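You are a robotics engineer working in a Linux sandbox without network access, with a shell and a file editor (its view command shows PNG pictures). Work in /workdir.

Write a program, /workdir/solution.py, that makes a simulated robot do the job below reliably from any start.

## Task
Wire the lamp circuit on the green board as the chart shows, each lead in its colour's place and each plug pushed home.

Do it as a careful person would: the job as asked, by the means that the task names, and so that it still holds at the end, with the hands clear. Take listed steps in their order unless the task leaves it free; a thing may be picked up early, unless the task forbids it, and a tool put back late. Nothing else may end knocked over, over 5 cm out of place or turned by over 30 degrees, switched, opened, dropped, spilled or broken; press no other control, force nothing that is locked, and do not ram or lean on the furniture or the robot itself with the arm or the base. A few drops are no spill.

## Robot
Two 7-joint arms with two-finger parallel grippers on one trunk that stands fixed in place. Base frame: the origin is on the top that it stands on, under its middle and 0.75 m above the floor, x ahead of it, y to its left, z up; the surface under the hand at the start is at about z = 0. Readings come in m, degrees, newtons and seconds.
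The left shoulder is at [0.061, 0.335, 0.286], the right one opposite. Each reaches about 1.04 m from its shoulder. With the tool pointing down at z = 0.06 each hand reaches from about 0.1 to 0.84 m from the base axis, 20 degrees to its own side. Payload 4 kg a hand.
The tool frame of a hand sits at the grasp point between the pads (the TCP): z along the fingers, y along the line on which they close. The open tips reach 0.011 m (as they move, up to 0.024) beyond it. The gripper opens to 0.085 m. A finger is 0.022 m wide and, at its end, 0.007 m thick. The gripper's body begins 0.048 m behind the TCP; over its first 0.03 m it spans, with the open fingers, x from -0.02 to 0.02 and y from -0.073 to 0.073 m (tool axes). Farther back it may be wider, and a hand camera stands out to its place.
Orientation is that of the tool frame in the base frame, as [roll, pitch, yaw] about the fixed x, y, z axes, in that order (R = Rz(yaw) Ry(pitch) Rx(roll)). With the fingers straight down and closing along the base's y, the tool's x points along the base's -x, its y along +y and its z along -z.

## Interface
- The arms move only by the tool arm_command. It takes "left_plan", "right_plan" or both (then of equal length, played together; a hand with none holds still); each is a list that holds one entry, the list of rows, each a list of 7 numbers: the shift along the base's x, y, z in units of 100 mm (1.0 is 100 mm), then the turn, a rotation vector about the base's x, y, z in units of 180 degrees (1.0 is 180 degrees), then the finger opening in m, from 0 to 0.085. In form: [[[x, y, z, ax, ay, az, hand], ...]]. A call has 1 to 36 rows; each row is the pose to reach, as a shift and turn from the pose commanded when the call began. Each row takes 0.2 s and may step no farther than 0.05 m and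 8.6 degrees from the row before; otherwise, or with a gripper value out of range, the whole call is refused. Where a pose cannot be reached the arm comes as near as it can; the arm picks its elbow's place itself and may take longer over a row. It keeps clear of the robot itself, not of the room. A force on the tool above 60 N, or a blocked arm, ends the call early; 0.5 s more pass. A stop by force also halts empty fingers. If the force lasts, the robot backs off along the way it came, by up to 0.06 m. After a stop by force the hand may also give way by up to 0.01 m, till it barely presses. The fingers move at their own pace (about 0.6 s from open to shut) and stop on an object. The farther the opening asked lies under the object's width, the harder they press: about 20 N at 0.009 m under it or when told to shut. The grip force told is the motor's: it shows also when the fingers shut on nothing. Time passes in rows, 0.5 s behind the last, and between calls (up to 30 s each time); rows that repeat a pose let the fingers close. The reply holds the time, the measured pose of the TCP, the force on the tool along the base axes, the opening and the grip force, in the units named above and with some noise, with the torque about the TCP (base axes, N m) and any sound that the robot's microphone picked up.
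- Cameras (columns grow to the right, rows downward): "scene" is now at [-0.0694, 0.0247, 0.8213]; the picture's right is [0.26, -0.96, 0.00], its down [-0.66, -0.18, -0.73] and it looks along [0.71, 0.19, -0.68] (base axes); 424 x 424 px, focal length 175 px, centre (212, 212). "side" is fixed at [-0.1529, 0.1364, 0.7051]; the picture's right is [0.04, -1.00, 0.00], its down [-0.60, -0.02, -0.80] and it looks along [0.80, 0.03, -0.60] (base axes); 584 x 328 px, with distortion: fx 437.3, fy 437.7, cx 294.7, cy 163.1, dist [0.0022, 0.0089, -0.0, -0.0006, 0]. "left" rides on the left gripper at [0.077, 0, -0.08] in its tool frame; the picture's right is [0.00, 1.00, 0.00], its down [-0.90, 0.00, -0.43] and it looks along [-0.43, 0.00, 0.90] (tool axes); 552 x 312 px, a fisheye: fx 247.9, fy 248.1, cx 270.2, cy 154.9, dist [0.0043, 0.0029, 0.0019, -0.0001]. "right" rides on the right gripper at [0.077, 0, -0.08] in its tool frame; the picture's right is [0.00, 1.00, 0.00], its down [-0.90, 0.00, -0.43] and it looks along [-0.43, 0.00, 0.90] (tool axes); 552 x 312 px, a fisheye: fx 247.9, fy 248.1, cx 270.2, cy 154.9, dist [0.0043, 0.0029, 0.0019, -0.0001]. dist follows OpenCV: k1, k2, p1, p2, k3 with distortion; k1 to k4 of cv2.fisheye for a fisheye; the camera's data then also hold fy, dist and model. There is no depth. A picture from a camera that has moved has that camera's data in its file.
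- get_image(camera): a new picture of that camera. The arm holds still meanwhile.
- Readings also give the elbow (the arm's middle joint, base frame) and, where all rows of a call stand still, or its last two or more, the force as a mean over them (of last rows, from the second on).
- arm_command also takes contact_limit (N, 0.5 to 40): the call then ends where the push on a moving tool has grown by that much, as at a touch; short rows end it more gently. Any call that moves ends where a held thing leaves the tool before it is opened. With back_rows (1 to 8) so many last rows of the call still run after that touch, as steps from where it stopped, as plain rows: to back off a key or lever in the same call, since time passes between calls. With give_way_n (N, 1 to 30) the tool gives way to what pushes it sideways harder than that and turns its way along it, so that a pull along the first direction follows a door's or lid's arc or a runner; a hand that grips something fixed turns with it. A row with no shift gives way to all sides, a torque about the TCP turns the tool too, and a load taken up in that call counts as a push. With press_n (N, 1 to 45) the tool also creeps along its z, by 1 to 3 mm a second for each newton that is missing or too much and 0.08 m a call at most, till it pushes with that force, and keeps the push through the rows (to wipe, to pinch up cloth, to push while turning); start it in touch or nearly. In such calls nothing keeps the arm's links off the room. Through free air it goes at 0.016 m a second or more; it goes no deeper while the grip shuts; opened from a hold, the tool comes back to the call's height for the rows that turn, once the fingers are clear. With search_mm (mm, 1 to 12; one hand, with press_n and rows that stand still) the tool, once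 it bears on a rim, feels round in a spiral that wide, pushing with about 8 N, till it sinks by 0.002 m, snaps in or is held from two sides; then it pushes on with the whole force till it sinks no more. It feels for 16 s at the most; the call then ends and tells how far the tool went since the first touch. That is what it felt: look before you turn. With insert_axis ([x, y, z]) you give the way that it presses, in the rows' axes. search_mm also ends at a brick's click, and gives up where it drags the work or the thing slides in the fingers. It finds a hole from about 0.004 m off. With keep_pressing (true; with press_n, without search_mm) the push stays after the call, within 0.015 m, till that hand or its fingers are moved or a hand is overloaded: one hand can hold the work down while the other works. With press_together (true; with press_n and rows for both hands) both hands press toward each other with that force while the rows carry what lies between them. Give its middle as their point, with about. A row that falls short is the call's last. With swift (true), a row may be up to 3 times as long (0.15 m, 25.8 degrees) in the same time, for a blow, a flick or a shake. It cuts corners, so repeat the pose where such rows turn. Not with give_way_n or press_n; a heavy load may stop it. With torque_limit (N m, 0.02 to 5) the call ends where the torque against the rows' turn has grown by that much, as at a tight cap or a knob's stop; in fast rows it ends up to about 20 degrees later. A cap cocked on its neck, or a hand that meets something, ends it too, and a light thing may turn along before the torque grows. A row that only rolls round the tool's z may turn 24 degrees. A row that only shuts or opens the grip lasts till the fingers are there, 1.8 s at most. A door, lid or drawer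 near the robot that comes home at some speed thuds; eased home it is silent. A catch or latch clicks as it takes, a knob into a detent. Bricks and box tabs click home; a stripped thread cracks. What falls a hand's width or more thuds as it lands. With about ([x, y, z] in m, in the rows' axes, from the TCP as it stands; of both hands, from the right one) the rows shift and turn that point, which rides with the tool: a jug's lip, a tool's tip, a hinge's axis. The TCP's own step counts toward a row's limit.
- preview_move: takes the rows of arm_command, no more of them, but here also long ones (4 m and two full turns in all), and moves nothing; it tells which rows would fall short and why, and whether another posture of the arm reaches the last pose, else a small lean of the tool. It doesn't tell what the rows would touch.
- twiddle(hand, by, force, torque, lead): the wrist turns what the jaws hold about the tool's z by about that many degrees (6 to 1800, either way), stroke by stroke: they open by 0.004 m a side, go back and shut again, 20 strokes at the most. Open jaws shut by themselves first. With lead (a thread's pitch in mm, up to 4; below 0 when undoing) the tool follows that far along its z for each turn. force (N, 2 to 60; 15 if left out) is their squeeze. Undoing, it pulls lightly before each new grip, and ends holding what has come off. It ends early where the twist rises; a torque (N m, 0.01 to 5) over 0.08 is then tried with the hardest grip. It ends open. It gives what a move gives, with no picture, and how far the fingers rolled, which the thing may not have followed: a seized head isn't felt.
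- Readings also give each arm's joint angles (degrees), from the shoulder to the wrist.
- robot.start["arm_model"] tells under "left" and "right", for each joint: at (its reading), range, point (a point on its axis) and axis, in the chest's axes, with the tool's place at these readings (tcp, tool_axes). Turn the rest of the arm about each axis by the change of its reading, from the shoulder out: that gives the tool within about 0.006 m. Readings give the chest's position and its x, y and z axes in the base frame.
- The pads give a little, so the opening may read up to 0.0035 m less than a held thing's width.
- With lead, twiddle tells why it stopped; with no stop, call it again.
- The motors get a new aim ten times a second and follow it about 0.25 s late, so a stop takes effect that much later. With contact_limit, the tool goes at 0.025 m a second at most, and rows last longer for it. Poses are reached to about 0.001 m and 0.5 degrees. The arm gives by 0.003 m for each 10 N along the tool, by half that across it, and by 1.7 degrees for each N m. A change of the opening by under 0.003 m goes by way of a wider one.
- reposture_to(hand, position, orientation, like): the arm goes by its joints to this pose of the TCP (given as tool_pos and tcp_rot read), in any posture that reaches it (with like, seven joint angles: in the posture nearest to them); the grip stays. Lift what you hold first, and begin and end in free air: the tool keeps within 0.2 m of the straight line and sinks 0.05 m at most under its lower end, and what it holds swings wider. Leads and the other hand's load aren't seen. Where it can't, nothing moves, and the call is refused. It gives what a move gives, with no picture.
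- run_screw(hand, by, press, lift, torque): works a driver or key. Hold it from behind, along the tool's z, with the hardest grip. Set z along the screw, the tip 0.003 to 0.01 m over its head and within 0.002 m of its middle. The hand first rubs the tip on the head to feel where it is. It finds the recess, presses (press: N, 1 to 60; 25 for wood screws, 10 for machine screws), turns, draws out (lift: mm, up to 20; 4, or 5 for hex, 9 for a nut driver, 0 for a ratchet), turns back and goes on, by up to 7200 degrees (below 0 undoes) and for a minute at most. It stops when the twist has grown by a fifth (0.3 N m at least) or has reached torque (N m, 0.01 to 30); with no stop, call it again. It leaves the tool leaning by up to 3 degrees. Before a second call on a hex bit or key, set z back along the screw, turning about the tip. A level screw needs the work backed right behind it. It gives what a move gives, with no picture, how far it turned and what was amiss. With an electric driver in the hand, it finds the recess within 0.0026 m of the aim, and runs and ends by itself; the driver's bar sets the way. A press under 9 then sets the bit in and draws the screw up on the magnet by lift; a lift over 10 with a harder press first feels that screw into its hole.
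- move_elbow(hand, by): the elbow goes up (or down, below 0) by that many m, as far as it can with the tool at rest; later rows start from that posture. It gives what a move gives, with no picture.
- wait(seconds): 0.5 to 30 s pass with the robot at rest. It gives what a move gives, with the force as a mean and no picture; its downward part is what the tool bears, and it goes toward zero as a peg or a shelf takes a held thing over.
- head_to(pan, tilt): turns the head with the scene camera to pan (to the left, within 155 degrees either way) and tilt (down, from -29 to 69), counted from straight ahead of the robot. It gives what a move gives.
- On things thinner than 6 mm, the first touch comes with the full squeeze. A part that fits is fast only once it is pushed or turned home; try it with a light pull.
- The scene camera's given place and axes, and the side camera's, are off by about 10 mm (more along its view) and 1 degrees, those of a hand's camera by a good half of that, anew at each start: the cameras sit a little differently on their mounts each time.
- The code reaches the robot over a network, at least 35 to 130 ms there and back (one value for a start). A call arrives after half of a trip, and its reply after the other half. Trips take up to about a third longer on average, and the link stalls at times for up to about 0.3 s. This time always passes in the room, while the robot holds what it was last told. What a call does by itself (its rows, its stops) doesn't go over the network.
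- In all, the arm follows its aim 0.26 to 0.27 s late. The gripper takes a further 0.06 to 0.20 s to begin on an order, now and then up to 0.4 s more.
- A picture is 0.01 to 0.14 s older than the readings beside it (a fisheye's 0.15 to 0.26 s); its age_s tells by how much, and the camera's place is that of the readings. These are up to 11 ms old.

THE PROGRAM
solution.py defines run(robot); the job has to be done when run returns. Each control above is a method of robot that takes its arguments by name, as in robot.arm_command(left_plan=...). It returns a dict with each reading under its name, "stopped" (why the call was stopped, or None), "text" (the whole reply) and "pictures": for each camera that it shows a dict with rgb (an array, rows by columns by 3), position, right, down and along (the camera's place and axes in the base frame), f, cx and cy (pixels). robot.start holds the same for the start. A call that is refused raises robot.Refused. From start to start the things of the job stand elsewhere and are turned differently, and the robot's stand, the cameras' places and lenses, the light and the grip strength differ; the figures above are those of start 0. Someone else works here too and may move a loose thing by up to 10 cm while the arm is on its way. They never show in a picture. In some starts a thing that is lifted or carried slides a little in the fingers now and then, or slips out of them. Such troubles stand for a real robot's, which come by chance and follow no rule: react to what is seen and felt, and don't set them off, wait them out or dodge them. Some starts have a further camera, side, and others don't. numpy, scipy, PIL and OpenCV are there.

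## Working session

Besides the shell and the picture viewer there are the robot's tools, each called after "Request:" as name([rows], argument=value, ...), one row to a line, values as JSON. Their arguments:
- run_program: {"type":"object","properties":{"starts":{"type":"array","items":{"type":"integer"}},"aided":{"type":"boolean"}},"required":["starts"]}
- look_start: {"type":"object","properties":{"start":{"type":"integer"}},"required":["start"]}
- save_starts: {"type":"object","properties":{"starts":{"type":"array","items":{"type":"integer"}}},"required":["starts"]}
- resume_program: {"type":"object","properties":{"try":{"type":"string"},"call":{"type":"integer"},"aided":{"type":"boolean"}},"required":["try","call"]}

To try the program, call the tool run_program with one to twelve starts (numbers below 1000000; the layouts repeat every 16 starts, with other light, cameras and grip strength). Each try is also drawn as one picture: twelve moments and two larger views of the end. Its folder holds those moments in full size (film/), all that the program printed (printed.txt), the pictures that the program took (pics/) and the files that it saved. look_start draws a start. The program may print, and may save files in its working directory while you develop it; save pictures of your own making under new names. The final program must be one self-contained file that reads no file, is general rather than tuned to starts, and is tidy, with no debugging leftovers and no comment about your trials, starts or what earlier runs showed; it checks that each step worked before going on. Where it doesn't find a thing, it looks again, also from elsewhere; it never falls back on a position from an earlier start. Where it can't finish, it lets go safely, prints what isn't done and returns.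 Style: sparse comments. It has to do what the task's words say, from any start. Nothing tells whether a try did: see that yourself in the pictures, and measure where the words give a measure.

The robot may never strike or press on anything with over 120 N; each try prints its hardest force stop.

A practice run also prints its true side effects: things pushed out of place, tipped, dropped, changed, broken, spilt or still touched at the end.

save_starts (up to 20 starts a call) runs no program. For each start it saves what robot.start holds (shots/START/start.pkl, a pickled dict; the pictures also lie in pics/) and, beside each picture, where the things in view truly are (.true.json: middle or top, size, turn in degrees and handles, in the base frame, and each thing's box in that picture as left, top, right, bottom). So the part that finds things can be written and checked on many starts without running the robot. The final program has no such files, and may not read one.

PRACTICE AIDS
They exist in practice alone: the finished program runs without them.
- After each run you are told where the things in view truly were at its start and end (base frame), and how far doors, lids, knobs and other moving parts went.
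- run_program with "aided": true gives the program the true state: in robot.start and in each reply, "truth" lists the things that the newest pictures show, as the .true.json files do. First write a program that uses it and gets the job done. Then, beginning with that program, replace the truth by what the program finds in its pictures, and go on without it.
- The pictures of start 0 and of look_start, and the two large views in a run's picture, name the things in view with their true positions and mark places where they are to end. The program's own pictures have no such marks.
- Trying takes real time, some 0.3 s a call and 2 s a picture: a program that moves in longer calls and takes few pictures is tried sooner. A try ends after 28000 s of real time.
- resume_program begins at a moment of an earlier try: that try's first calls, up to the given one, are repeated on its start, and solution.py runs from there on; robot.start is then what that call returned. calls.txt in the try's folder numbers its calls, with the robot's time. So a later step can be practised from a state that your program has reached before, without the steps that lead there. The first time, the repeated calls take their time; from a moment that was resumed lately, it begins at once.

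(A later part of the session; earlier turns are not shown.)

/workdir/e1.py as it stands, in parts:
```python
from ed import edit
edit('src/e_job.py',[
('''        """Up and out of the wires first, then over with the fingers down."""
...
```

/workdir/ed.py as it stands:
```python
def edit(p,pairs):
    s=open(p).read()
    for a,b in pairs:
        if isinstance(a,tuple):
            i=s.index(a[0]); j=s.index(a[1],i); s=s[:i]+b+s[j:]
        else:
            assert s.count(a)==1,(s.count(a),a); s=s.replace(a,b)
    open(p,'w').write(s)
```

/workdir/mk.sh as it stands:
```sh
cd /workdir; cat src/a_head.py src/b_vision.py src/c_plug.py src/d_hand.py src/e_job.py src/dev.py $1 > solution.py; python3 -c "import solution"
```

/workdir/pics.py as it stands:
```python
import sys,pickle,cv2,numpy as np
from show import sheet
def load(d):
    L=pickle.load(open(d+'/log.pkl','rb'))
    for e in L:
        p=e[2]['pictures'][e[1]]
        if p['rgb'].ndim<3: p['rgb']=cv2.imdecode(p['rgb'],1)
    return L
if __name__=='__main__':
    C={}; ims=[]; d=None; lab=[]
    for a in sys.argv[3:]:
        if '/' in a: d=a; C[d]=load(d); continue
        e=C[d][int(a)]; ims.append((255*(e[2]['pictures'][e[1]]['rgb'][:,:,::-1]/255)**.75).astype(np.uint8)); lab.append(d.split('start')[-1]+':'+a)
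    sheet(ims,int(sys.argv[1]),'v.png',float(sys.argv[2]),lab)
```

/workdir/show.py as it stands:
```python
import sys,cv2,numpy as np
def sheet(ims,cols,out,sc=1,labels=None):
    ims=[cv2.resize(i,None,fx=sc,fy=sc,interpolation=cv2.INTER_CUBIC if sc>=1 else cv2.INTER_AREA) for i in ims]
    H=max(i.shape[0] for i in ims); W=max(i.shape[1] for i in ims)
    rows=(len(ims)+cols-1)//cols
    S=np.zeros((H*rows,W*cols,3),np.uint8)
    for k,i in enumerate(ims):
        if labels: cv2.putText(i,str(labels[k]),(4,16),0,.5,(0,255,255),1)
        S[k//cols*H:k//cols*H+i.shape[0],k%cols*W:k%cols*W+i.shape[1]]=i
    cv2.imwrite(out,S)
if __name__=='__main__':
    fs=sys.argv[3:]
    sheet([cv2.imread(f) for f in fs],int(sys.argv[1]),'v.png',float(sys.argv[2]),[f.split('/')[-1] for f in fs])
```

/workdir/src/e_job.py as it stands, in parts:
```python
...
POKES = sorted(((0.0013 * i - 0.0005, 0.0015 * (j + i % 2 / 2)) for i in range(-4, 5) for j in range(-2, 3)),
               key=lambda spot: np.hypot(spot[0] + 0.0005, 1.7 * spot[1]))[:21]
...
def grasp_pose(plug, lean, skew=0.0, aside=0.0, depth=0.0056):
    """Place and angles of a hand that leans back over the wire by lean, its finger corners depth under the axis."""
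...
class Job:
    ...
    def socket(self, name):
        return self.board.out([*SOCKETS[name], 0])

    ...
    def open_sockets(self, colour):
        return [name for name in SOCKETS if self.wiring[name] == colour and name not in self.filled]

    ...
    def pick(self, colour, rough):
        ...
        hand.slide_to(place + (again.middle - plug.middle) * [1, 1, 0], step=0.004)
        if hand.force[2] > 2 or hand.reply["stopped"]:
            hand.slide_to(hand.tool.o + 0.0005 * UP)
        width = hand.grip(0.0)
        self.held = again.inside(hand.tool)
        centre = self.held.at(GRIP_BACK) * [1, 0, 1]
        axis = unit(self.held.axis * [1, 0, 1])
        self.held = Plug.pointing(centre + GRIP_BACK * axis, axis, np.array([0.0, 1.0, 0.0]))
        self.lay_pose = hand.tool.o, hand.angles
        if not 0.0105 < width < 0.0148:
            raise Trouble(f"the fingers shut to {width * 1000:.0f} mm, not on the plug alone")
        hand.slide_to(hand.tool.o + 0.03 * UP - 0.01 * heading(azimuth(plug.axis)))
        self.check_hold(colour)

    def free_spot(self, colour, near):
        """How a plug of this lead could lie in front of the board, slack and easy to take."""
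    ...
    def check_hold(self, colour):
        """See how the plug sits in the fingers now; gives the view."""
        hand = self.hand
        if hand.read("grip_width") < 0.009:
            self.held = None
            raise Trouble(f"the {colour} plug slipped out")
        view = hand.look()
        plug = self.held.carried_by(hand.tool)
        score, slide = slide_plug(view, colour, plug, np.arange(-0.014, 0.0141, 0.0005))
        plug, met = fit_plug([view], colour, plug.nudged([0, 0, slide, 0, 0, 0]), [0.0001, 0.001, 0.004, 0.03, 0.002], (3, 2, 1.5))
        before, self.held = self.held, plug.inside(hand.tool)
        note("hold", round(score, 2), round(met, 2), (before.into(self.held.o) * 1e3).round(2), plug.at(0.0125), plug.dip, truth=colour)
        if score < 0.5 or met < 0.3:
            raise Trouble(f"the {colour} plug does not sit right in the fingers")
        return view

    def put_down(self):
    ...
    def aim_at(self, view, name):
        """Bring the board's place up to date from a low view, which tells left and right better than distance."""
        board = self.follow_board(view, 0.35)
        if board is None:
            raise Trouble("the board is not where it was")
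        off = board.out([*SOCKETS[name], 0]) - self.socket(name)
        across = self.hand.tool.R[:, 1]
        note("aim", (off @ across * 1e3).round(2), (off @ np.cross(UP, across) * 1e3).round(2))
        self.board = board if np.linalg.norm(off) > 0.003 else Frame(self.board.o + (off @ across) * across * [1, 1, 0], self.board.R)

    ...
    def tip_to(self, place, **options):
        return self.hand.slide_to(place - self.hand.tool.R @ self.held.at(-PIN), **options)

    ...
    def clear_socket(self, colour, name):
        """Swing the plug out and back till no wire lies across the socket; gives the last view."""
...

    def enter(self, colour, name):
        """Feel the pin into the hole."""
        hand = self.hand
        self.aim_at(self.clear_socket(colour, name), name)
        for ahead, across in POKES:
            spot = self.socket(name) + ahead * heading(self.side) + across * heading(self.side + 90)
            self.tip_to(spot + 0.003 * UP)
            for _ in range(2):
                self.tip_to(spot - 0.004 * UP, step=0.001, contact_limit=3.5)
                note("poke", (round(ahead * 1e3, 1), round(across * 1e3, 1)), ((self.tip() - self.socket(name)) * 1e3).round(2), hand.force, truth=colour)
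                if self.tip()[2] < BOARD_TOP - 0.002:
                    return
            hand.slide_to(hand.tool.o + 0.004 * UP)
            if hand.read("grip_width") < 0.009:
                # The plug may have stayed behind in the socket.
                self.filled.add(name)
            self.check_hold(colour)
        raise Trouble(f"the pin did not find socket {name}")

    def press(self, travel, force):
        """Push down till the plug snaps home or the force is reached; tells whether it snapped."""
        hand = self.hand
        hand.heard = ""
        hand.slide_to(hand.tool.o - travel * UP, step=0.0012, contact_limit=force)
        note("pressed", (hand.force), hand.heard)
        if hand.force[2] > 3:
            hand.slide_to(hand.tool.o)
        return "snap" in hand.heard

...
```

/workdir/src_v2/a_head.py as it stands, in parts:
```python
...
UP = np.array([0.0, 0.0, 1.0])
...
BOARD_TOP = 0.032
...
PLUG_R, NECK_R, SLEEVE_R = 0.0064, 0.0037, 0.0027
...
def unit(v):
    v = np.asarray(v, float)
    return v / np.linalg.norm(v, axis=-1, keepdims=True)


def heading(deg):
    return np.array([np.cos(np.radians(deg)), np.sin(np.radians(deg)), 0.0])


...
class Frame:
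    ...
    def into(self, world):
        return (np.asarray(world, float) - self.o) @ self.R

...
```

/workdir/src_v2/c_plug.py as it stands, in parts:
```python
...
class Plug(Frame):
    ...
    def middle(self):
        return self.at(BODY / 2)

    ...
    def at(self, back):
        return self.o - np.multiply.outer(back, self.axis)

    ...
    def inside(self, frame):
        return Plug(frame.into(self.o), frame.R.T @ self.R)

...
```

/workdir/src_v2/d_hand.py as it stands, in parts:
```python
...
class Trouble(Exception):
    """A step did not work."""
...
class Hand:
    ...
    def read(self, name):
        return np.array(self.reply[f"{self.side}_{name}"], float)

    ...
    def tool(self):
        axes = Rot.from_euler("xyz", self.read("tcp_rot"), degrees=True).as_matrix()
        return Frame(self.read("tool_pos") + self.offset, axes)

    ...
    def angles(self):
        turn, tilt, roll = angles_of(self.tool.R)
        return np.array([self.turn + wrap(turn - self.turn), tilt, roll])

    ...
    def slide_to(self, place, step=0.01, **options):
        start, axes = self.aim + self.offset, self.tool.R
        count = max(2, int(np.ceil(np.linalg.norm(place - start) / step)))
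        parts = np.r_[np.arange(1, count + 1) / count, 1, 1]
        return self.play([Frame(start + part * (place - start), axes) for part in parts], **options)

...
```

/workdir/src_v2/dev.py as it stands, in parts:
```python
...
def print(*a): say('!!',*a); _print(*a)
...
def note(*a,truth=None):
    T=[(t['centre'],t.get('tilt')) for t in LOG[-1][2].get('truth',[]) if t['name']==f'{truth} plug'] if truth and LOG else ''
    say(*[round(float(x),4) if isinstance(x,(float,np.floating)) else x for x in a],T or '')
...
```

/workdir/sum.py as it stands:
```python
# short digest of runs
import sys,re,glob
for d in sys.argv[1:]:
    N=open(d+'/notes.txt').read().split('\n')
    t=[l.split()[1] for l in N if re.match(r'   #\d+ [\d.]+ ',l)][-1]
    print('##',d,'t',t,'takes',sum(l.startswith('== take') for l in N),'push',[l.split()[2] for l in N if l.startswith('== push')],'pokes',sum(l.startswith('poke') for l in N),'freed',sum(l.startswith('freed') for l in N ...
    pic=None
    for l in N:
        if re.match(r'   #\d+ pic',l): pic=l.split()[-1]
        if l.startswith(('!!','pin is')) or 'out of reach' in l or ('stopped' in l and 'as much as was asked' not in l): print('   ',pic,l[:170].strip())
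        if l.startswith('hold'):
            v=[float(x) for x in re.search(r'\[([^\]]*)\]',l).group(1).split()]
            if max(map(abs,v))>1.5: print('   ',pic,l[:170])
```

```bash
cd /workdir && python3 sum.py runs/020_start8; awk '/== take blue/{f=1} f' runs/020_start8/notes.txt | grep -v -e '^  seen' -e '^board' | awk '/^   #/{ if ($0 ~ /pic/) {p=$NF; next}; if ($0 !~ /stopped|reach|heard/) next} {print "["p"]", $0}' | cut -c1-210 | head -50
```

```text
## runs/020_start8 t 722.5 takes 16 push [] pokes 6 freed 2
    11 !! Trying again: the yellow plug slipped out.
    24 !! Trying again: the yellow plug slipped out.
    38 !! Trying again: the red plug slipped out.
    51 !! Trying again: the red plug slipped out.
    65 !! Trying again: the blue plug slipped out.
    70 !! Trying again: the blue plug does not sit right in the fingers.
    75 !! Trying again: the blue plug does not sit right in the fingers.
    80 !! Trying again: the blue plug does not sit right in the fingers.
    85 !! Trying again: the blue plug does not sit right in the fingers.
    90 !! Trying again: the blue plug does not sit right in the fingers.
    95 !! Trying again: the blue plug does not sit right in the fingers.
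    100 !! Trying again: the blue plug does not sit right in the fingers.
    106 !! Not done: no plug is home in -, A, D.
[] == take blue [ 0.24  -0.097 -0.026] to D 
[62] measured 1.0 0.89 [0.7589 0.5894 0.0071] 0.4364 [([0.543, 0.227, 0.006], 90), ([0.758, 0.59, 0.006], 90)]
[62] grasp (0.5, array([0.7488, 0.5757, 0.0258]), (53.48038934578494, 45.0), 0.03) False 
[63] again [-0.1991  0.5016  0.009 ] 1.0 
[64] hold 0.92 0.72 [ 0.    0.18 -0.09] [0.7529 0.5825 0.0352] 0.0041 [([0.54, 0.223, 0.006], 90), ([0.752, 0.582, 0.036], 90)]
[64] freed 0.0309 [ 0.04 -0.05 -0.45] 
[65] hold 0.94 0.67 [0.01 0.29 0.39] [0.81   0.5173 0.0249] 0.3091 [([0.537, 0.215, 0.006], 90), ([0.808, 0.518, 0.025], 90)]
[65] == drop at 0.9625 
[65] !! Trying again: the blue plug slipped out.
[66] == take blue [ 0.156 -0.108 -0.026] to D 
[68] measured 0.95 0.96 [0.7152 0.5149 0.0194] 42.0242 [([0.542, 0.231, 0.006], 90), ([0.715, 0.515, 0.018], 49)]
[68] grasp (np.float64(0.4072171874940354), array([0.7136, 0.5157, 0.0459]), (-23.973117176601818, 7.975823068141132), 0.03) False 
[69] again [-0.1695 -0.154   0.1021] 0.7826 
[70] hold 0.46 0.3 [0.   0.7  0.16] [0.7069 0.5182 0.0502] 42.0247 [([0.54, 0.223, 0.006], 90), ([0.706, 0.519, 0.05], 49)]
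[70] !! Trying again: the blue plug does not sit right in the fingers.
[71] == take blue [ 0.156 -0.107 -0.026] to D 
[73] measured 0.96 0.97 [0.7143 0.5152 0.0198] 43.0176 [([0.539, 0.228, 0.007], 85), ([0.714, 0.515, 0.019], 48)]
[73] grasp (1.0, array([0.7126, 0.5147, 0.0464]), (-29.66473633869731, 6.982429956812034), 0.03) False 
[74] again [-0.0226 -0.1064 -0.0106] 0.7609 
[75] hold 0.45 0.37 [ 0.   -0.19  0.42] [0.7061 0.5173 0.0485] 43.3737 [([0.539, 0.221, 0.007], 89), ([0.706, 0.518, 0.048], 48)]
[75] !! Trying again: the blue plug does not sit right in the fingers.
[76] == take blue [ 0.155 -0.107 -0.026] to D 
[78] measured 0.95 0.91 [0.7136 0.5141 0.0194] 43.0442 [([0.539, 0.226, 0.007], 86), ([0.713, 0.514, 0.019], 48)]
[78] grasp (1.0, array([0.7118, 0.5136, 0.046 ]), (-30.14500680408824, 6.955840443643567), 0.03) False 
[79] again [-0.4447 -0.4209  0.247 ] 0.6739 
[80] hold 0.36 0.41 [-0.    0.42  0.49] [0.704  0.5165 0.0481] 43.0376 [([0.538, 0.219, 0.006], 90), ([0.704, 0.517, 0.048], 48)]
[80] !! Trying again: the blue plug does not sit right in the fingers.
[81] == take blue [ 0.153 -0.106 -0.026] to D 
[83] measured 0.92 0.99 [0.7118 0.5131 0.0206] 43.6654 [([0.538, 0.223, 0.007], 87), ([0.711, 0.513, 0.019], 47)]
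[83] grasp (1.0, array([0.7103, 0.5125, 0.0472]), (-29.977846193462682, 6.33464820697575), 0.03) False 
[84] again [-0.2589 -0.3186  0.1343] 0.7609 
[85] hold 0.38 0.39 [-0.   -0.21  0.38] [0.7027 0.5158 0.0493] 43.7978 [([0.537, 0.216, 0.006], 90), ([0.702, 0.517, 0.049], 47)]
[85] !! Trying again: the blue plug does not sit right in the fingers.
[86] == take blue [ 0.15  -0.107 -0.026] to D 
[88] measured 0.93 0.99 [0.7107 0.5109 0.0197] 43.3119 [([0.538, 0.22, 0.007], 88), ([0.711, 0.511, 0.019], 48)]
[88] grasp (2.0, array([0.7085, 0.5093, 0.0463]), (-35.73410563202799, 6.688138857262459), 0.03) False 
[89] again [-0.4028 -0.1176  0.3333] 0.6522 
[90] hold 0.31 0.35 [-0.    0.77 -0.99] [0.6996 0.5113 0.0496] 44.045 [([0.537, 0.217, 0.006], 90), ([0.699, 0.512, 0.049], 47)]
[90] !! Trying again: the blue plug does not sit right in the fingers.
[91] == take blue [ 0.147 -0.104 -0.026] to D 
[93] measured 0.98 0.67 [0.7084 0.5095 0.0222] 40.6888 [([0.537, 0.222, 0.007], 88), ([0.709, 0.509, 0.019], 47)]
[93] grasp (1.0, array([0.7057, 0.5099, 0.0487]), (-37.359549726941026, 9.311168319118622), 0.03) False 
[94] again [ 0.5029 -1.4083 -0.961 ] 0.8261 
[95] hold 0.41 0.43 [-0.   -0.38  0.03] [0.7002 0.5105 0.0507] 40.7226 [([0.536, 0.214, 0.006], 90), ([0.699, 0.512, 0.049], 47)]
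[95] !! Trying again: the blue plug does not sit right in the fingers.
[96] == take blue [ 0.146 -0.105 -0.026] to D 
[98] measured 0.94 0.95 [0.7078 0.5085 0.0203] 44.339 [([0.536, 0.218, 0.007], 87), ([0.708, 0.509, 0.019], 47)]
[98] grasp (np.float64(1.243867474307194), array([0.7066, 0.5078, 0.0469]), (-34.24721253878681, 5.661049669530499), 0.03) False 
[99] again [-0.0875 -0.2691 -0.0263] 0.8043 
[100] hold 0.4 0.37 [-0.    0.56  0.24] [0.6996 0.511  0.0495] 44.5816 [([0.535, 0.213, 0.006], 90), ([0.699, 0.512, 0.049], 47)]
```

```bash
cd /workdir && awk '/== take blue/{f=1} f' runs/020_start36/notes.txt | grep -v -e '^  seen' -e '^board' | awk '/^   #/{ if ($0 ~ /pic/) {p=$NF; next}; next} {print "["p"]", $0}' | cut -c1-190 | awk '!/^\[[0-9]+\] (poke|hold)/ || n++<22' | head -70
```

```text
[] == take blue [-0.289 -0.123 -0.026] to - 
[61] measured 1.0 0.89 [0.3868 0.1044 0.0073] -0.4646 [([0.386, 0.104, 0.006], 90), ([0.677, 0.411, 0.006], 90)]
[61] grasp (0.0, array([0.4002, 0.118 , 0.0249]), (-134.5686236675835, 50.0), 0.03) False 
[62] again [-0.3894  0.2575 -0.0076] 1.0 
[63] hold 0.84 0.72 [-0.01  0.2  -0.13] [0.3927 0.1109 0.0366] -0.0038 [([0.393, 0.111, 0.036], 90), ([0.679, 0.413, 0.006], 90)]
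[63] == drop at 0.5687 
[63] !! Trying again: the blue plug slipped out.
[64] == take blue [-0.27  -0.135 -0.026] to - 
[66] measured 1.0 0.9 [0.4056 0.1087 0.0062] 0.4709 [([0.405, 0.108, 0.006], 90), ([0.68, 0.414, 0.006], 90)]
[66] grasp (0.5, array([0.4097, 0.1252, 0.0258]), (-103.87317934449061, 45.0), 0.03) False 
[67] again [-0.4278  0.1558 -0.0097] 1.0 
[68] hold 0.84 0.8 [-0.01  0.27  0.31] [0.4064 0.1177 0.0363] -0.0049 [([0.406, 0.118, 0.036], 90), ([0.684, 0.417, 0.006], 90)]
[69] hold 0.95 0.63 [-0.    0.19 -0.67] [0.4394 0.195  0.1245] 89.6147 [([0.439, 0.194, 0.124], 1), ([0.679, 0.413, 0.007], 89)]
[69] aim -0.12 -3.1 
[70] hold 0.92 0.65 [-0.01 -0.64 -0.05] [0.4415 0.2226 0.0803] 89.4192 [([0.441, 0.222, 0.08], 1), ([0.69, 0.42, 0.006], 90)]
[70] aim 0.08 2.26 
[71] hold 0.92 0.54 [-0.   -0.57  0.94] [0.4443 0.2572 0.0657] 89.3715 [([0.443, 0.255, 0.065], 0), ([0.712, 0.433, 0.006], 90)]
[71] across [0. 0. 0.] 
[71] aim 0.41 2.74 
[71] poke (-0.5, 0.0) [0.32 0.83 0.96] [-0.8 -1.2  0.7] [([0.443, 0.255, 0.065], 0), ([0.712, 0.433, 0.006], 90)]
[71] poke (-0.5, 0.0) [0.32 0.73 0.96] [0.  0.7 0.8] [([0.443, 0.255, 0.065], 0), ([0.712, 0.433, 0.006], 90)]
[72] hold 0.91 0.57 [-0.    0.19  0.16] [0.444  0.2581 0.0627] 89.0911 [([0.443, 0.256, 0.062], 0), ([0.719, 0.435, 0.006], 90)]
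[72] poke (-1.8, -0.8) [0.1  1.25 0.9 ] [-0.8  0.3  0.8] [([0.443, 0.256, 0.062], 0), ([0.719, 0.435, 0.006], 90)]
[72] poke (-1.8, -0.8) [0.05 1.22 0.9 ] [-0.8  0.6  0.5] [([0.443, 0.256, 0.062], 0), ([0.719, 0.435, 0.006], 90)]
[73] hold 0.94 0.54 [-0.    0.02 -0.01] [0.4434 0.2601 0.0629] 89.5116 [([0.443, 0.258, 0.062], 0), ([0.719, 0.435, 0.006], 90)]
[73] poke (-1.8, 0.8) [0.93 1.73 1.01] [0.4 0.4 1.4] [([0.443, 0.258, 0.062], 0), ([0.719, 0.435, 0.006], 90)]
[73] poke (-1.8, 0.8) [0.83 1.63 1.01] [-0.5 -0.4  1.6] [([0.443, 0.258, 0.062], 0), ([0.719, 0.435, 0.006], 90)]
[74] hold 0.97 0.61 [-0.01 -0.19 -0.16] [0.4444 0.2605 0.0638] 87.3851 [([0.444, 0.259, 0.063], 0), ([0.72, 0.435, 0.006], 90)]
[74] poke (0.8, -0.8) [-0.57 -0.53  0.89] [0.4 0.4 1. ] [([0.444, 0.259, 0.063], 0), ([0.72, 0.435, 0.006], 90)]
[74] poke (0.8, -0.8) [-0.57 -0.63  0.89] [-1.2 -0.5  2.1] [([0.444, 0.259, 0.063], 0), ([0.72, 0.435, 0.006], 90)]
[75] hold 0.91 0.48 [-0.01  0.02  0.3 ] [0.4417 0.2571 0.0637] 87.3428 [([0.441, 0.255, 0.063], 0), ([0.72, 0.435, 0.006], 90)]
[75] poke (0.8, 0.8) [ 0.14 -0.71  0.59] [-0.2  0.   0.7] [([0.441, 0.255, 0.063], 0), ([0.72, 0.435, 0.006], 90)]
[75] poke (0.8, 0.8) [ 0.91 -1.9  -0.34] [ 1.3 -2.6  1.2] [([0.441, 0.255, 0.063], 0), ([0.72, 0.435, 0.006], 90)]
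[76] hold 0.95 0.57 [-0.    0.23 -0.25] [0.4434 0.2575 0.0617] 89.3759 [([0.443, 0.256, 0.061], 0), ([0.72, 0.436, 0.006], 90)]
[76] poke (-0.5, -1.5) [-1.8   1.36  1.32] [-0.5 -0.8  0.5] [([0.443, 0.256, 0.061], 0), ([0.72, 0.436, 0.006], 90)]
[76] poke (-0.5, -1.5) [-1.9   1.26  1.32] [0.4 0.  0. ] [([0.443, 0.256, 0.061], 0), ([0.72, 0.436, 0.006], 90)]
[92] !! Trying again: the pin did not find socket -.
[93] == take blue [-0.273 -0.131 -0.026] to - 
[95] measured 1.0 0.86 [0.3999 0.1095 0.0062] 1.2513 [([0.399, 0.108, 0.007], 90), ([0.683, 0.414, 0.006], 90)]
[95] grasp (0.5, array([0.4028, 0.1262, 0.0258]), (-100.0184245864571, 45.0), 0.03) False 
[96] again [-0.9415 -0.1832 -0.0121] 1.0 
[98] aim 0.23 -1.01 
[99] aim -0.33 -1.24 
[100] across [0. 0. 0.] 
[100] aim 0.04 -0.79 
[100] pressed [-0.1  1.2  1.1] snap 
[100] front [1.1931 0.3437 1.373 ] 
[101] == take blue [ 0.157 -0.143 -0.026] to D 
[103] measured 0.99 0.93 [0.6973 0.4137 0.0059] -0.1674 [([0.444, 0.253, 0.045], 0), ([0.697, 0.414, 0.006], 90)]
[103] grasp (0.0, array([0.6867, 0.3979, 0.0249]), (55.98204758922313, 50.0), 0.03) False 
[104] again [-0.0958  0.3904  0.0004] 1.0 
[105] == drop at 0.7657 
[105] !! Trying again: the blue plug slipped out.
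[106] == take blue [ 0.192 -0.169 -0.026] to D 
[108] measured 1.0 0.99 [0.7394 0.4237 0.0079] 2.9123 [([0.444, 0.253, 0.045], 0), ([0.74, 0.423, 0.007], 86)]
[108] grasp (0.5, array([0.7225, 0.4218, 0.0258]), (6.2938153349357435, 45.0), 0.03) False 
[109] again [ 0.3719 -0.0185  0.0078] 1.0 
[111] aim 0.26 -0.08 
[112] aim 0.29 -0.39 
[113] across [0. 0. 0.] 
[113] aim 0.0 -0.49 
[113] pressed [-4.37 -0.76 14.98] snap 
[113] front [ 1.0662 -0.253   1.2814] 
[114] stands + 0.47 0.82 [-0.2 -0.1  6.3] [([0.405, 0.289, 0.045], 0), ([0.508, 0.33, 0.045], 0)]
[114] stands D 0.0 0.0 [ 0.  0. 14.] [([0.444, 0.253, 0.045], 0), ([0.616, 0.462, 0.045], 1)]
[114] stands A 0.77 0.95 [-0.1  0.  -0.1] [([0.405, 0.289, 0.045], 0), ([0.508, 0.33, 0.045], 0)]
[114] stands - 0.82 0.93 [-0.2  0.   0.3] [([0.444, 0.253, 0.045], 0), ([0.616, 0.462, 0.045], 1)]
[114] stands C 0.85 0.7 [0.1 0.  1.2] [([0.549, 0.374, 0.045], 0), ([0.577, 0.42, 0.045], 0)]
[114] stands B 0.84 0.96 [0.  0.  0.6] [([0.549, 0.374, 0.045], 0), ([0.577, 0.42, 0.045], 0)]
[115] stands + 0.73 0.97 [0.  0.  0.3] [([0.405, 0.289, 0.045], 0), ([0.508, 0.33, 0.045], 0)]
```

```bash
cd /workdir && awk '/== take blue/{f=1} f' runs/020_start36/notes.txt | grep -e '^poke' -e '^board' -e '^hold' -e '^aim' -e '^!!' | sed -n 2,80p | cut -c1-125; python3 pics.py 3 1 runs/020_start8 68 69 70 runs/020_start36 69 70 71
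```

```text
!! Trying again: the blue plug slipped out.
board [0.4879 0.3975 0.032 ] 47.5889 0.8889 
hold 0.84 0.8 [-0.01  0.27  0.31] [0.4064 0.1177 0.0363] -0.0049 [([0.406, 0.118, 0.036], 90), ([0.684, 0.417, 0.006], 90)]
hold 0.95 0.63 [-0.    0.19 -0.67] [0.4394 0.195  0.1245] 89.6147 [([0.439, 0.194, 0.124], 1), ([0.679, 0.413, 0.007], 89)]
board [0.4881 0.4007 0.032 ] 47.6646 0.466 
aim -0.12 -3.1 
hold 0.92 0.65 [-0.01 -0.64 -0.05] [0.4415 0.2226 0.0803] 89.4192 [([0.441, 0.222, 0.08], 1), ([0.69, 0.42, 0.006], 90)]
board [0.4881 0.3983 0.032 ] 47.5407 0.5957 
aim 0.08 2.26 
hold 0.92 0.54 [-0.   -0.57  0.94] [0.4443 0.2572 0.0657] 89.3715 [([0.443, 0.255, 0.065], 0), ([0.712, 0.433, 0.006], 90)]
board [0.4877 0.3979 0.032 ] 47.543 0.5586 
aim 0.41 2.74 
poke (-0.5, 0.0) [0.32 0.83 0.96] [-0.8 -1.2  0.7] [([0.443, 0.255, 0.065], 0), ([0.712, 0.433, 0.006], 90)]
poke (-0.5, 0.0) [0.32 0.73 0.96] [0.  0.7 0.8] [([0.443, 0.255, 0.065], 0), ([0.712, 0.433, 0.006], 90)]
hold 0.91 0.57 [-0.    0.19  0.16] [0.444  0.2581 0.0627] 89.0911 [([0.443, 0.256, 0.062], 0), ([0.719, 0.435, 0.006], 90)]
poke (-1.8, -0.8) [0.1  1.25 0.9 ] [-0.8  0.3  0.8] [([0.443, 0.256, 0.062], 0), ([0.719, 0.435, 0.006], 90)]
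poke (-1.8, -0.8) [0.05 1.22 0.9 ] [-0.8  0.6  0.5] [([0.443, 0.256, 0.062], 0), ([0.719, 0.435, 0.006], 90)]
hold 0.94 0.54 [-0.    0.02 -0.01] [0.4434 0.2601 0.0629] 89.5116 [([0.443, 0.258, 0.062], 0), ([0.719, 0.435, 0.006], 90)]
poke (-1.8, 0.8) [0.93 1.73 1.01] [0.4 0.4 1.4] [([0.443, 0.258, 0.062], 0), ([0.719, 0.435, 0.006], 90)]
poke (-1.8, 0.8) [0.83 1.63 1.01] [-0.5 -0.4  1.6] [([0.443, 0.258, 0.062], 0), ([0.719, 0.435, 0.006], 90)]
hold 0.97 0.61 [-0.01 -0.19 -0.16] [0.4444 0.2605 0.0638] 87.3851 [([0.444, 0.259, 0.063], 0), ([0.72, 0.435, 0.006], 90)]
poke (0.8, -0.8) [-0.57 -0.53  0.89] [0.4 0.4 1. ] [([0.444, 0.259, 0.063], 0), ([0.72, 0.435, 0.006], 90)]
poke (0.8, -0.8) [-0.57 -0.63  0.89] [-1.2 -0.5  2.1] [([0.444, 0.259, 0.063], 0), ([0.72, 0.435, 0.006], 90)]
hold 0.91 0.48 [-0.01  0.02  0.3 ] [0.4417 0.2571 0.0637] 87.3428 [([0.441, 0.255, 0.063], 0), ([0.72, 0.435, 0.006], 90)]
poke (0.8, 0.8) [ 0.14 -0.71  0.59] [-0.2  0.   0.7] [([0.441, 0.255, 0.063], 0), ([0.72, 0.435, 0.006], 90)]
poke (0.8, 0.8) [ 0.91 -1.9  -0.34] [ 1.3 -2.6  1.2] [([0.441, 0.255, 0.063], 0), ([0.72, 0.435, 0.006], 90)]
hold 0.95 0.57 [-0.    0.23 -0.25] [0.4434 0.2575 0.0617] 89.3759 [([0.443, 0.256, 0.061], 0), ([0.72, 0.436, 0.006], 90)]
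poke (-0.5, -1.5) [-1.8   1.36  1.32] [-0.5 -0.8  0.5] [([0.443, 0.256, 0.061], 0), ([0.72, 0.436, 0.006], 90)]
poke (-0.5, -1.5) [-1.9   1.26  1.32] [0.4 0.  0. ] [([0.443, 0.256, 0.061], 0), ([0.72, 0.436, 0.006], 90)]
hold 0.92 0.63 [-0.01 -0.17  0.16] [0.442  0.2589 0.0634] 89.3285 [([0.441, 0.257, 0.063], 0), ([0.72, 0.436, 0.006], 90)]
poke (-0.5, 1.5) [1.69 0.65 1.26] [0.6 0.6 1. ] [([0.441, 0.257, 0.063], 0), ([0.72, 0.436, 0.006], 90)]
poke (-0.5, 1.5) [1.69 0.55 1.26] [0.4 0.1 1.4] [([0.441, 0.257, 0.063], 0), ([0.72, 0.436, 0.006], 90)]
hold 0.95 0.59 [-0.01 -0.23  0.13] [0.4453 0.2583 0.0634] 88.0174 [([0.444, 0.256, 0.063], 0), ([0.72, 0.436, 0.006], 90)]
poke (-3.1, 0.0) [0.43 3.41 1.04] [0.2 0.1 0.8] [([0.444, 0.256, 0.063], 0), ([0.72, 0.436, 0.006], 90)]
poke (-3.1, 0.0) [0.43 3.31 1.04] [-0.5  0.1  1.4] [([0.444, 0.256, 0.063], 0), ([0.72, 0.436, 0.006], 90)]
hold 0.97 0.65 [-0.01  0.15 -0.02] [0.4433 0.2611 0.0632] 88.2703 [([0.442, 0.259, 0.063], 0), ([0.72, 0.436, 0.006], 90)]
poke (2.1, 0.0) [-0.47 -1.86  1.76] [-0.3  1.2  0.9] [([0.442, 0.259, 0.063], 0), ([0.72, 0.436, 0.006], 90)]
poke (2.1, 0.0) [-0.47 -1.96  1.76] [0.2 0.  1.3] [([0.442, 0.259, 0.063], 0), ([0.72, 0.436, 0.006], 90)]
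hold 0.94 0.65 [-0.02 -0.25  0.93] [0.4424 0.2554 0.0634] 86.3833 [([0.442, 0.253, 0.063], 3), ([0.72, 0.436, 0.006], 90)]
poke (-3.1, -1.5) [-1.43  2.88  0.76] [-0.7 -0.4  0.6] [([0.442, 0.253, 0.063], 3), ([0.72, 0.436, 0.006], 90)]
poke (-3.1, -1.5) [-1.33  2.88  0.76] [-0.2 -0.4 -0.1] [([0.442, 0.253, 0.063], 3), ([0.72, 0.436, 0.006], 90)]
hold 0.89 0.61 [-0.01  0.17  0.35] [0.4413 0.2616 0.0625] 87.9708 [([0.44, 0.259, 0.062], 3), ([0.72, 0.436, 0.006], 90)]
poke (-3.1, 1.5) [2.04 3.34 0.27] [-0.4  1.4  1.4] [([0.44, 0.259, 0.062], 3), ([0.72, 0.436, 0.006], 90)]
poke (-3.1, 1.5) [2.04 3.34 0.27] [-0.5 -0.3  1.1] [([0.44, 0.259, 0.062], 3), ([0.72, 0.436, 0.006], 90)]
hold 0.96 0.63 [-0.02 -0.05 -0.11] [0.4448 0.2611 0.0623] 86.9774 [([0.444, 0.258, 0.062], 3), ([0.723, 0.437, 0.006], 90)]
poke (2.1, -1.5) [-2.15 -2.26  0.79] [-0.7 -0.5  1. ] [([0.444, 0.258, 0.062], 3), ([0.723, 0.437, 0.006], 90)]
poke (2.1, -1.5) [-2.07 -2.27  0.79] [0.4 0.8 1.1] [([0.444, 0.258, 0.062], 3), ([0.723, 0.437, 0.006], 90)]
hold 0.91 0.61 [-0.02 -0.26 -0.17] [0.4403 0.2565 0.0634] 86.5614 [([0.439, 0.254, 0.063], 3), ([0.723, 0.437, 0.006], 90)]
poke (2.1, 1.5) [ 1.41 -2.12  0.45] [ 0.6 -0.1  0.2] [([0.439, 0.254, 0.063], 3), ([0.723, 0.437, 0.006], 90)]
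poke (2.1, 1.5) [ 1.49 -2.13  0.46] [-0.1  0.2  0.7] [([0.439, 0.254, 0.063], 3), ([0.723, 0.437, 0.006], 90)]
hold 0.91 0.63 [-0.01  0.18  0.3 ] [0.4444 0.2555 0.0621] 87.0581 [([0.443, 0.253, 0.062], 3), ([0.724, 0.437, 0.006], 90)]
poke (-1.8, -2.3) [-2.19  2.24  0.62] [ 0.  -0.5  1.1] [([0.443, 0.253, 0.062], 3), ([0.724, 0.437, 0.006], 90)]
poke (-1.8, -2.3) [-2.19  2.14  0.62] [ 1.2 -0.6  1.1] [([0.443, 0.253, 0.062], 3), ([0.724, 0.437, 0.006], 90)]
hold 0.95 0.57 [-0.    0.44 -0.21] [0.44   0.2601 0.063 ] 89.2365 [([0.439, 0.258, 0.063], 3), ([0.724, 0.437, 0.006], 90)]
poke (-1.8, 2.3) [2.42 1.93 0.59] [0.3 0.  0.6] [([0.439, 0.258, 0.063], 3), ([0.724, 0.437, 0.006], 90)]
poke (-1.8, 2.3) [2.42 1.93 0.59] [ 0.4 -0.2  1.7] [([0.439, 0.258, 0.063], 3), ([0.724, 0.437, 0.006], 90)]
hold 0.93 0.63 [-0.   -0.17  0.13] [0.4465 0.2597 0.0625] 89.0455 [([0.445, 0.257, 0.062], 3), ([0.724, 0.437, 0.006], 90)]
poke (0.8, -2.3) [-2.26 -0.88  0.26] [-0.6 -0.3  0. ] [([0.445, 0.257, 0.062], 3), ([0.724, 0.437, 0.006], 90)]
poke (0.8, -2.3) [-2.28 -0.89  0.26] [-0.5  0.3  1.4] [([0.445, 0.257, 0.062], 3), ([0.724, 0.437, 0.006], 90)]
hold 0.92 0.57 [-0.   -0.12 -0.34] [0.4408 0.2574 0.0634] 88.4148 [([0.44, 0.255, 0.063], 3), ([0.724, 0.437, 0.006], 90)]
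poke (0.8, 2.3) [ 1.94 -0.2  -0.49] [-1.2  0.6 -0.7] [([0.44, 0.255, 0.063], 3), ([0.724, 0.437, 0.006], 90)]
poke (0.8, 2.3) [ 1.34 -0.22 -0.92] [-2.1  0.6  0.7] [([0.44, 0.255, 0.063], 3), ([0.724, 0.437, 0.006], 90)]
hold 0.93 0.65 [-0.01 -0.25  0.2 ] [0.4458 0.2571 0.061 ] 86.4896 [([0.445, 0.254, 0.061], 3), ([0.724, 0.437, 0.006], 90)]
poke (-4.4, -0.8) [0.14 4.43 0.39] [0.1 0.  1.1] [([0.445, 0.254, 0.061], 3), ([0.724, 0.437, 0.006], 90)]
poke (-4.4, -0.8) [0.14 4.33 0.39] [0.  0.  0.6] [([0.445, 0.254, 0.061], 3), ([0.724, 0.437, 0.006], 90)]
hold 0.91 0.54 [-0.01 -0.33  0.27] [0.4424 0.2619 0.0634] 86.3709 [([0.441, 0.259, 0.063], 3), ([0.724, 0.437, 0.006], 90)]
poke (-4.4, 0.8) [0.83 4.33 0.54] [0.7 0.4 0.9] [([0.441, 0.259, 0.063], 3), ([0.724, 0.437, 0.006], 90)]
poke (-4.4, 0.8) [0.83 4.33 0.54] [0.1 0.5 0.2] [([0.441, 0.259, 0.063], 3), ([0.724, 0.437, 0.006], 90)]
hold 0.91 0.61 [-0.01  0.33 -0.11] [0.4432 0.2625 0.0628] 87.3589 [([0.442, 0.26, 0.063], 3), ([0.724, 0.437, 0.006], 90)]
poke (3.4, -0.8) [-0.36 -3.33  0.42] [-0.7  0.2  0. ] [([0.442, 0.26, 0.063], 3), ([0.724, 0.437, 0.006], 90)]
poke (3.4, -0.8) [-0.36 -3.43  0.42] [-0.8  0.2  1.1] [([0.442, 0.26, 0.063], 3), ([0.724, 0.437, 0.006], 90)]
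hold 0.96 0.63 [-0.    0.45 -0.2 ] [0.4424 0.2545 0.0629] 89.073 [([0.441, 0.252, 0.063], 3), ([0.724, 0.437, 0.006], 90)]
poke (3.4, 0.8) [ 0.55 -3.85  0.69] [-0.6  0.8  0.8] [([0.441, 0.252, 0.063], 3), ([0.724, 0.437, 0.006], 90)]
poke (3.4, 0.8) [ 0.55 -3.95  0.69] [-0.2  0.1  0.8] [([0.441, 0.252, 0.063], 3), ([0.724, 0.437, 0.006], 90)]
hold 0.94 0.61 [-0.01  0.17 -0.03] [0.4435 0.2535 0.0633] 89.1307 [([0.443, 0.251, 0.063], 3), ([0.724, 0.437, 0.006], 90)]
!! Trying again: the pin did not find socket -.
board [0.4879 0.3972 0.032 ] 47.5333 0.9043 
hold 0.89 0.78 [-0.01  0.32 -0.2 ] [0.4007 0.1186 0.036 ] -0.003 [([0.401, 0.119, 0.036], 90), ([0.684, 0.416, 0.006], 90)]
hold 0.96 0.59 [-0.01 -0.3  -0.23] [0.4384 0.1943 0.1232] 89.3343 [([0.438, 0.193, 0.123], 1), ([0.685, 0.409, 0.007], 90)]
```

View /workdir/v.png

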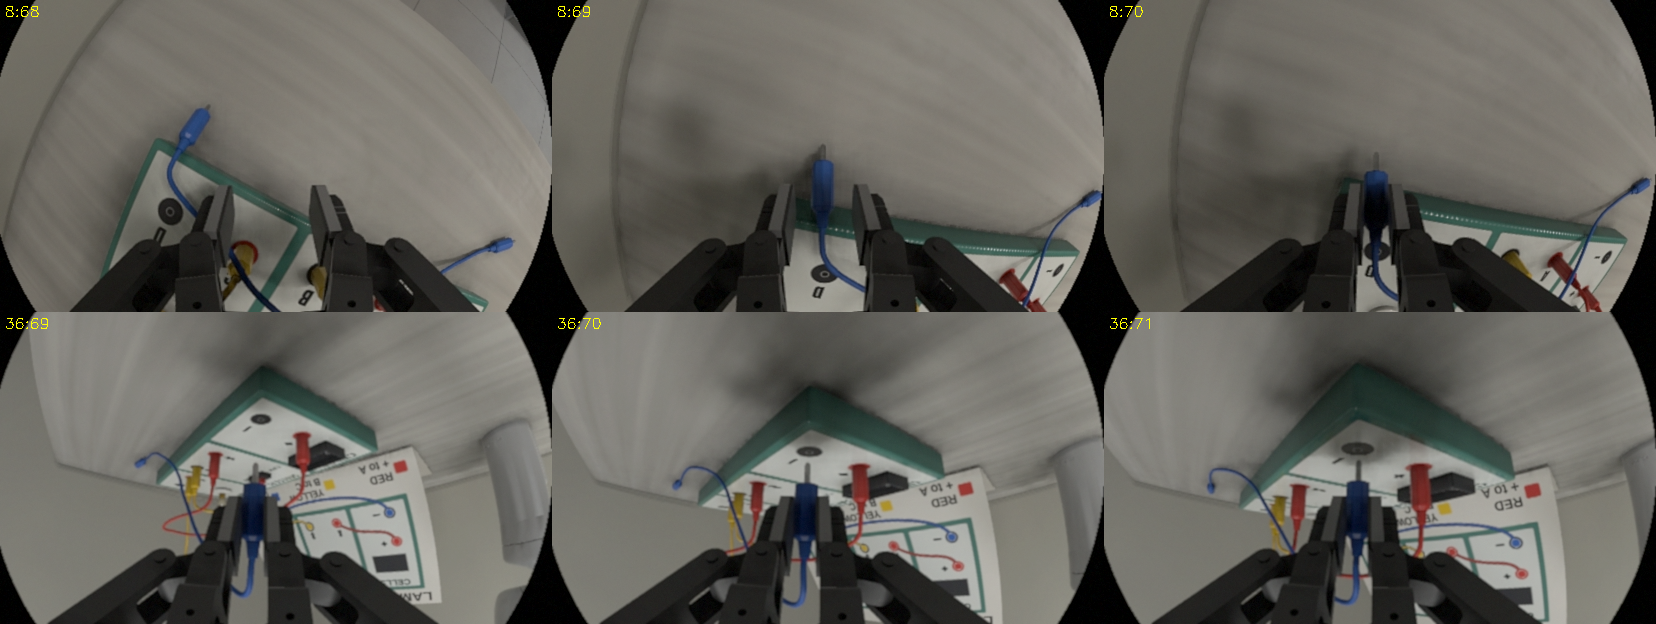

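```bash
cd /workdir && cat > aims.py <<'E'
import glob,re,numpy as np
R=[]
for f in glob.glob('runs/01[0136]_*/notes.txt')+glob.glob('runs/02*/notes.txt'):
    N=open(f).read().split('\n')
    for a,b in zip(N,N[1:]):
        if b.startswith('aim') and a.startswith('board'):
            R.append((float(a.split()[-1]),*map(float,b.split()[1:3]),f))
A=np.array([r[:3] for r in R])
for lo,hi in ((0,.5),(.5,.6),(.6,.7),(.7,.8),(.8,.9),(.9,1.1)):
    s=A[(A[:,0]>=lo)&(A[:,0]<hi)]
    if len(s): print(lo,hi,len(s),'across',np.percentile(abs(s[:,1]),[50,95,100]).round(2),'along',np.percentile(s[:,2],[0,5,50,95,100]).round(2))
print([r for r in R if abs(r[2])>2.2 or abs(r[1])>1.5])
H=[]
for f in glob.glob('runs/01[0136]_*/notes.txt')+glob.glob('runs/02*/notes.txt'):
    for l in open(f):
        if l.startswith('hold'): H.append([float(x) for x in l.split()[1:3]])
H=np.array(H); print(len(H),np.percentile(H,[0,.5,1,2,5,50],axis=0))
E
python3 aims.py
```

```text
0 0.5 3 across [0.12 0.36 0.39] along [-3.1  -2.9  -1.09 -0.15 -0.04]
0.5 0.6 17 across [0.13 0.4  0.41] along [-1.8  -1.34 -0.52  2.36  2.74]
0.6 0.7 81 across [0.11 0.47 0.68] along [-2.24 -1.43 -0.53  0.31  0.75]
0.7 0.8 155 across [0.19 0.63 1.31] along [-1.73 -1.25 -0.55  0.11  0.99]
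0.8 0.9 159 across [0.19 0.76 2.61] along [-3.3  -1.45 -0.56  0.1   0.61]
0.9 1.1 67 across [0.35 0.94 1.16] along [-1.31 -1.05 -0.48  0.05  0.43]
[(0.8981, 1.6, -0.31, 'runs/013_start26/notes.txt'), (0.8179, 2.61, -2.92, 'runs/013_start22/notes.txt'), (0.608, 0.68, -2.24, 'runs/016_start34/notes.txt'), (0.8086, 0.79, -3.3, 'runs/013_start29/notes.txt'), (0.466, -0.12, -3.1, 'runs/020_start36/notes.txt'), (0.5957, 0.08, 2.26, 'runs/020_start36/notes.txt'), (0.5586, 0.41, 2.74, 'runs/020_start36/notes.txt')]
770 [[0.31    0.3    ]
 [0.40845 0.3869 ]
 [0.5338  0.41   ]
 [0.62    0.43   ]
 [0.72    0.52   ]
 [0.87    0.72   ]]
```

```bash
cd /workdir && cat > e2.py <<'E'
from ed import edit
edit('src/e_job.py',[
('np.linalg.norm(off) > 0.003 else Frame','np.linalg.norm(off) > 0.002 else Frame'),
('''        before, self.held = self.held, plug.inside(hand.tool)
        note("hold", round(score, 2), round(met, 2), (before.into(self.held.o) * 1e3).round(2), plug.at(0.0125), plug.dip, truth=colour)
        if score < 0.5 or met < 0.3:
            raise Trouble(f"the {colour} plug does not sit right in the fingers")
        return view
''','''        note("hold", round(score, 2), round(met, 2), (self.held.into(plug.inside(hand.tool).o) * 1e3).round(2), plug.at(0.0125), plug.dip, truth=colour)
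        if score < 0.2 or met < 0.2:
            raise Trouble(f"the {colour} plug does not sit right in the fingers")
        self.held = plug.inside(hand.tool)
        return view
'''),
('''        self.lay_pose = hand.tool.o, hand.angles
        if not 0.0105 < width < 0.0148:
            raise Trouble(f"the fingers shut to {width * 1000:.0f} mm, not on the plug alone")
''','''        self.lay_pose = hand.tool.o, hand.angles
        if not 0.0105 < width < 0.0148:
            raise Trouble(f"the fingers shut to {width * 1000:.0f} mm, not on the plug alone")
        if plug.middle[2] > 2 * PLUG_R:
            self.lay_pose = grasp_pose(self.free_spot(colour, plug.middle), angles[1] + plug.dip)
'''),
(('''    def enter(self, colour, name):''','''    def press(self'''),'''    def poke(self, spot):
        """Lower the pin at a spot, and follow it as long as it slides down a socket's rim; tells whether it is in."""
        self.tip_to(spot + 0.003 * UP)
        last = np.inf
        for _ in range(5):
            self.tip_to(np.r_[spot[:2], BOARD_TOP - 0.004], step=0.001, contact_limit=3.5)
            tip, sideways = self.tip(), self.hand.force * [1, 1, 0]
            note("poke", ((tip - spot) * 1e3).round(2), self.hand.force, truth="blue")
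            if tip[2] < BOARD_TOP - 0.002:
                return True
            if tip[2] > last - 0.0003 and np.linalg.norm(sideways) < 2:
                break
            if np.linalg.norm(sideways) >= 2:
                spot = tip + 0.0005 * unit(sideways)
            last = tip[2]
        return False

    def enter(self, colour, name):
        """Feel the pin into the hole."""
        hand = self.hand
        self.aim_at(self.clear_socket(colour, name), name)
        for ahead, across in POKES:
            note("spot", round(ahead * 1e3, 1), round(across * 1e3, 1))
            if self.poke(self.socket(name) + ahead * heading(self.side) + across * heading(self.side + 90)):
                return
            hand.slide_to(hand.tool.o + 0.004 * UP)
            if hand.read("grip_width") < 0.009:
                # The plug may have stayed behind in the socket.
                self.filled.add(name)
            self.check_hold(colour)
        raise Trouble(f"the pin did not find socket {name}")

'''),
])
E
python3 e2.py && sed -i 's/, truth="blue")/)/' src/e_job.py && sed -i "s/l.startswith('poke')/l.startswith('spot')/" sum.py && grep -h '^poke' runs/01[136]_*/notes.txt runs/020*/notes.txt | python3 -c "
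import sys,re,numpy as np
R=[]
for l in sys.stdin:
    v=re.findall(r'\[([^\]\[\(]*)\]',l)
    try: R.append([float(x) for x in v[0].split()]+[float(x) for x in v[1].split()])
    except: pass
R=np.array(R); s=np.hypot(R[:,3],R[:,4])
for lo,hi in ((-9,-2),(-2,-1),(-1,-.3),(-.3,.3),(.3,3)):
    m=(R[:,2]>=lo)&(R[:,2]<hi); print(lo,hi,m.sum(),np.percentile(s[m],[10,50,90,100]).round(1))
"
```

```text
-9 -2 118 [0.4 1.4 2.7 3.6]
-2 -1 17 [0.4 0.7 2.3 4.3]
-1 -0.3 29 [0.3 0.9 1.6 2.9]
-0.3 0.3 45 [0.2 0.7 1.3 1.7]
0.3 3 84 [0.3 0.7 1.2 1.8]
```

```bash
cd /workdir && cat > src/exp8.py <<'E'

# leaves plugs proud; the second of each lead is also refused by push_home once
DONE=set(); _press=Job.press; _insert=Job.insert; _push=Job.push_home
def insert(self,colour,name):
    if name in DONE: return _insert(self,colour,name)
    DONE.add(name); second=len(self.open_sockets(colour))==1
    if second: REFUSE.add(name)
    self.press=lambda travel,force:_press(self,travel-0.008-(0.004 if second else 0.008),force)
    try: return _insert(self,colour,name)
    finally: del self.press
REFUSE=set()
def push_home(self,name):
    if name not in REFUSE: return _push(self,name)
    REFUSE.discard(name); self.press=lambda travel,force:False
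    try: return _push(self,name)
    finally: del self.press
Job.insert=insert; Job.push_home=push_home
E
sh mk.sh src/exp8.py
```

```text
(no output)
```

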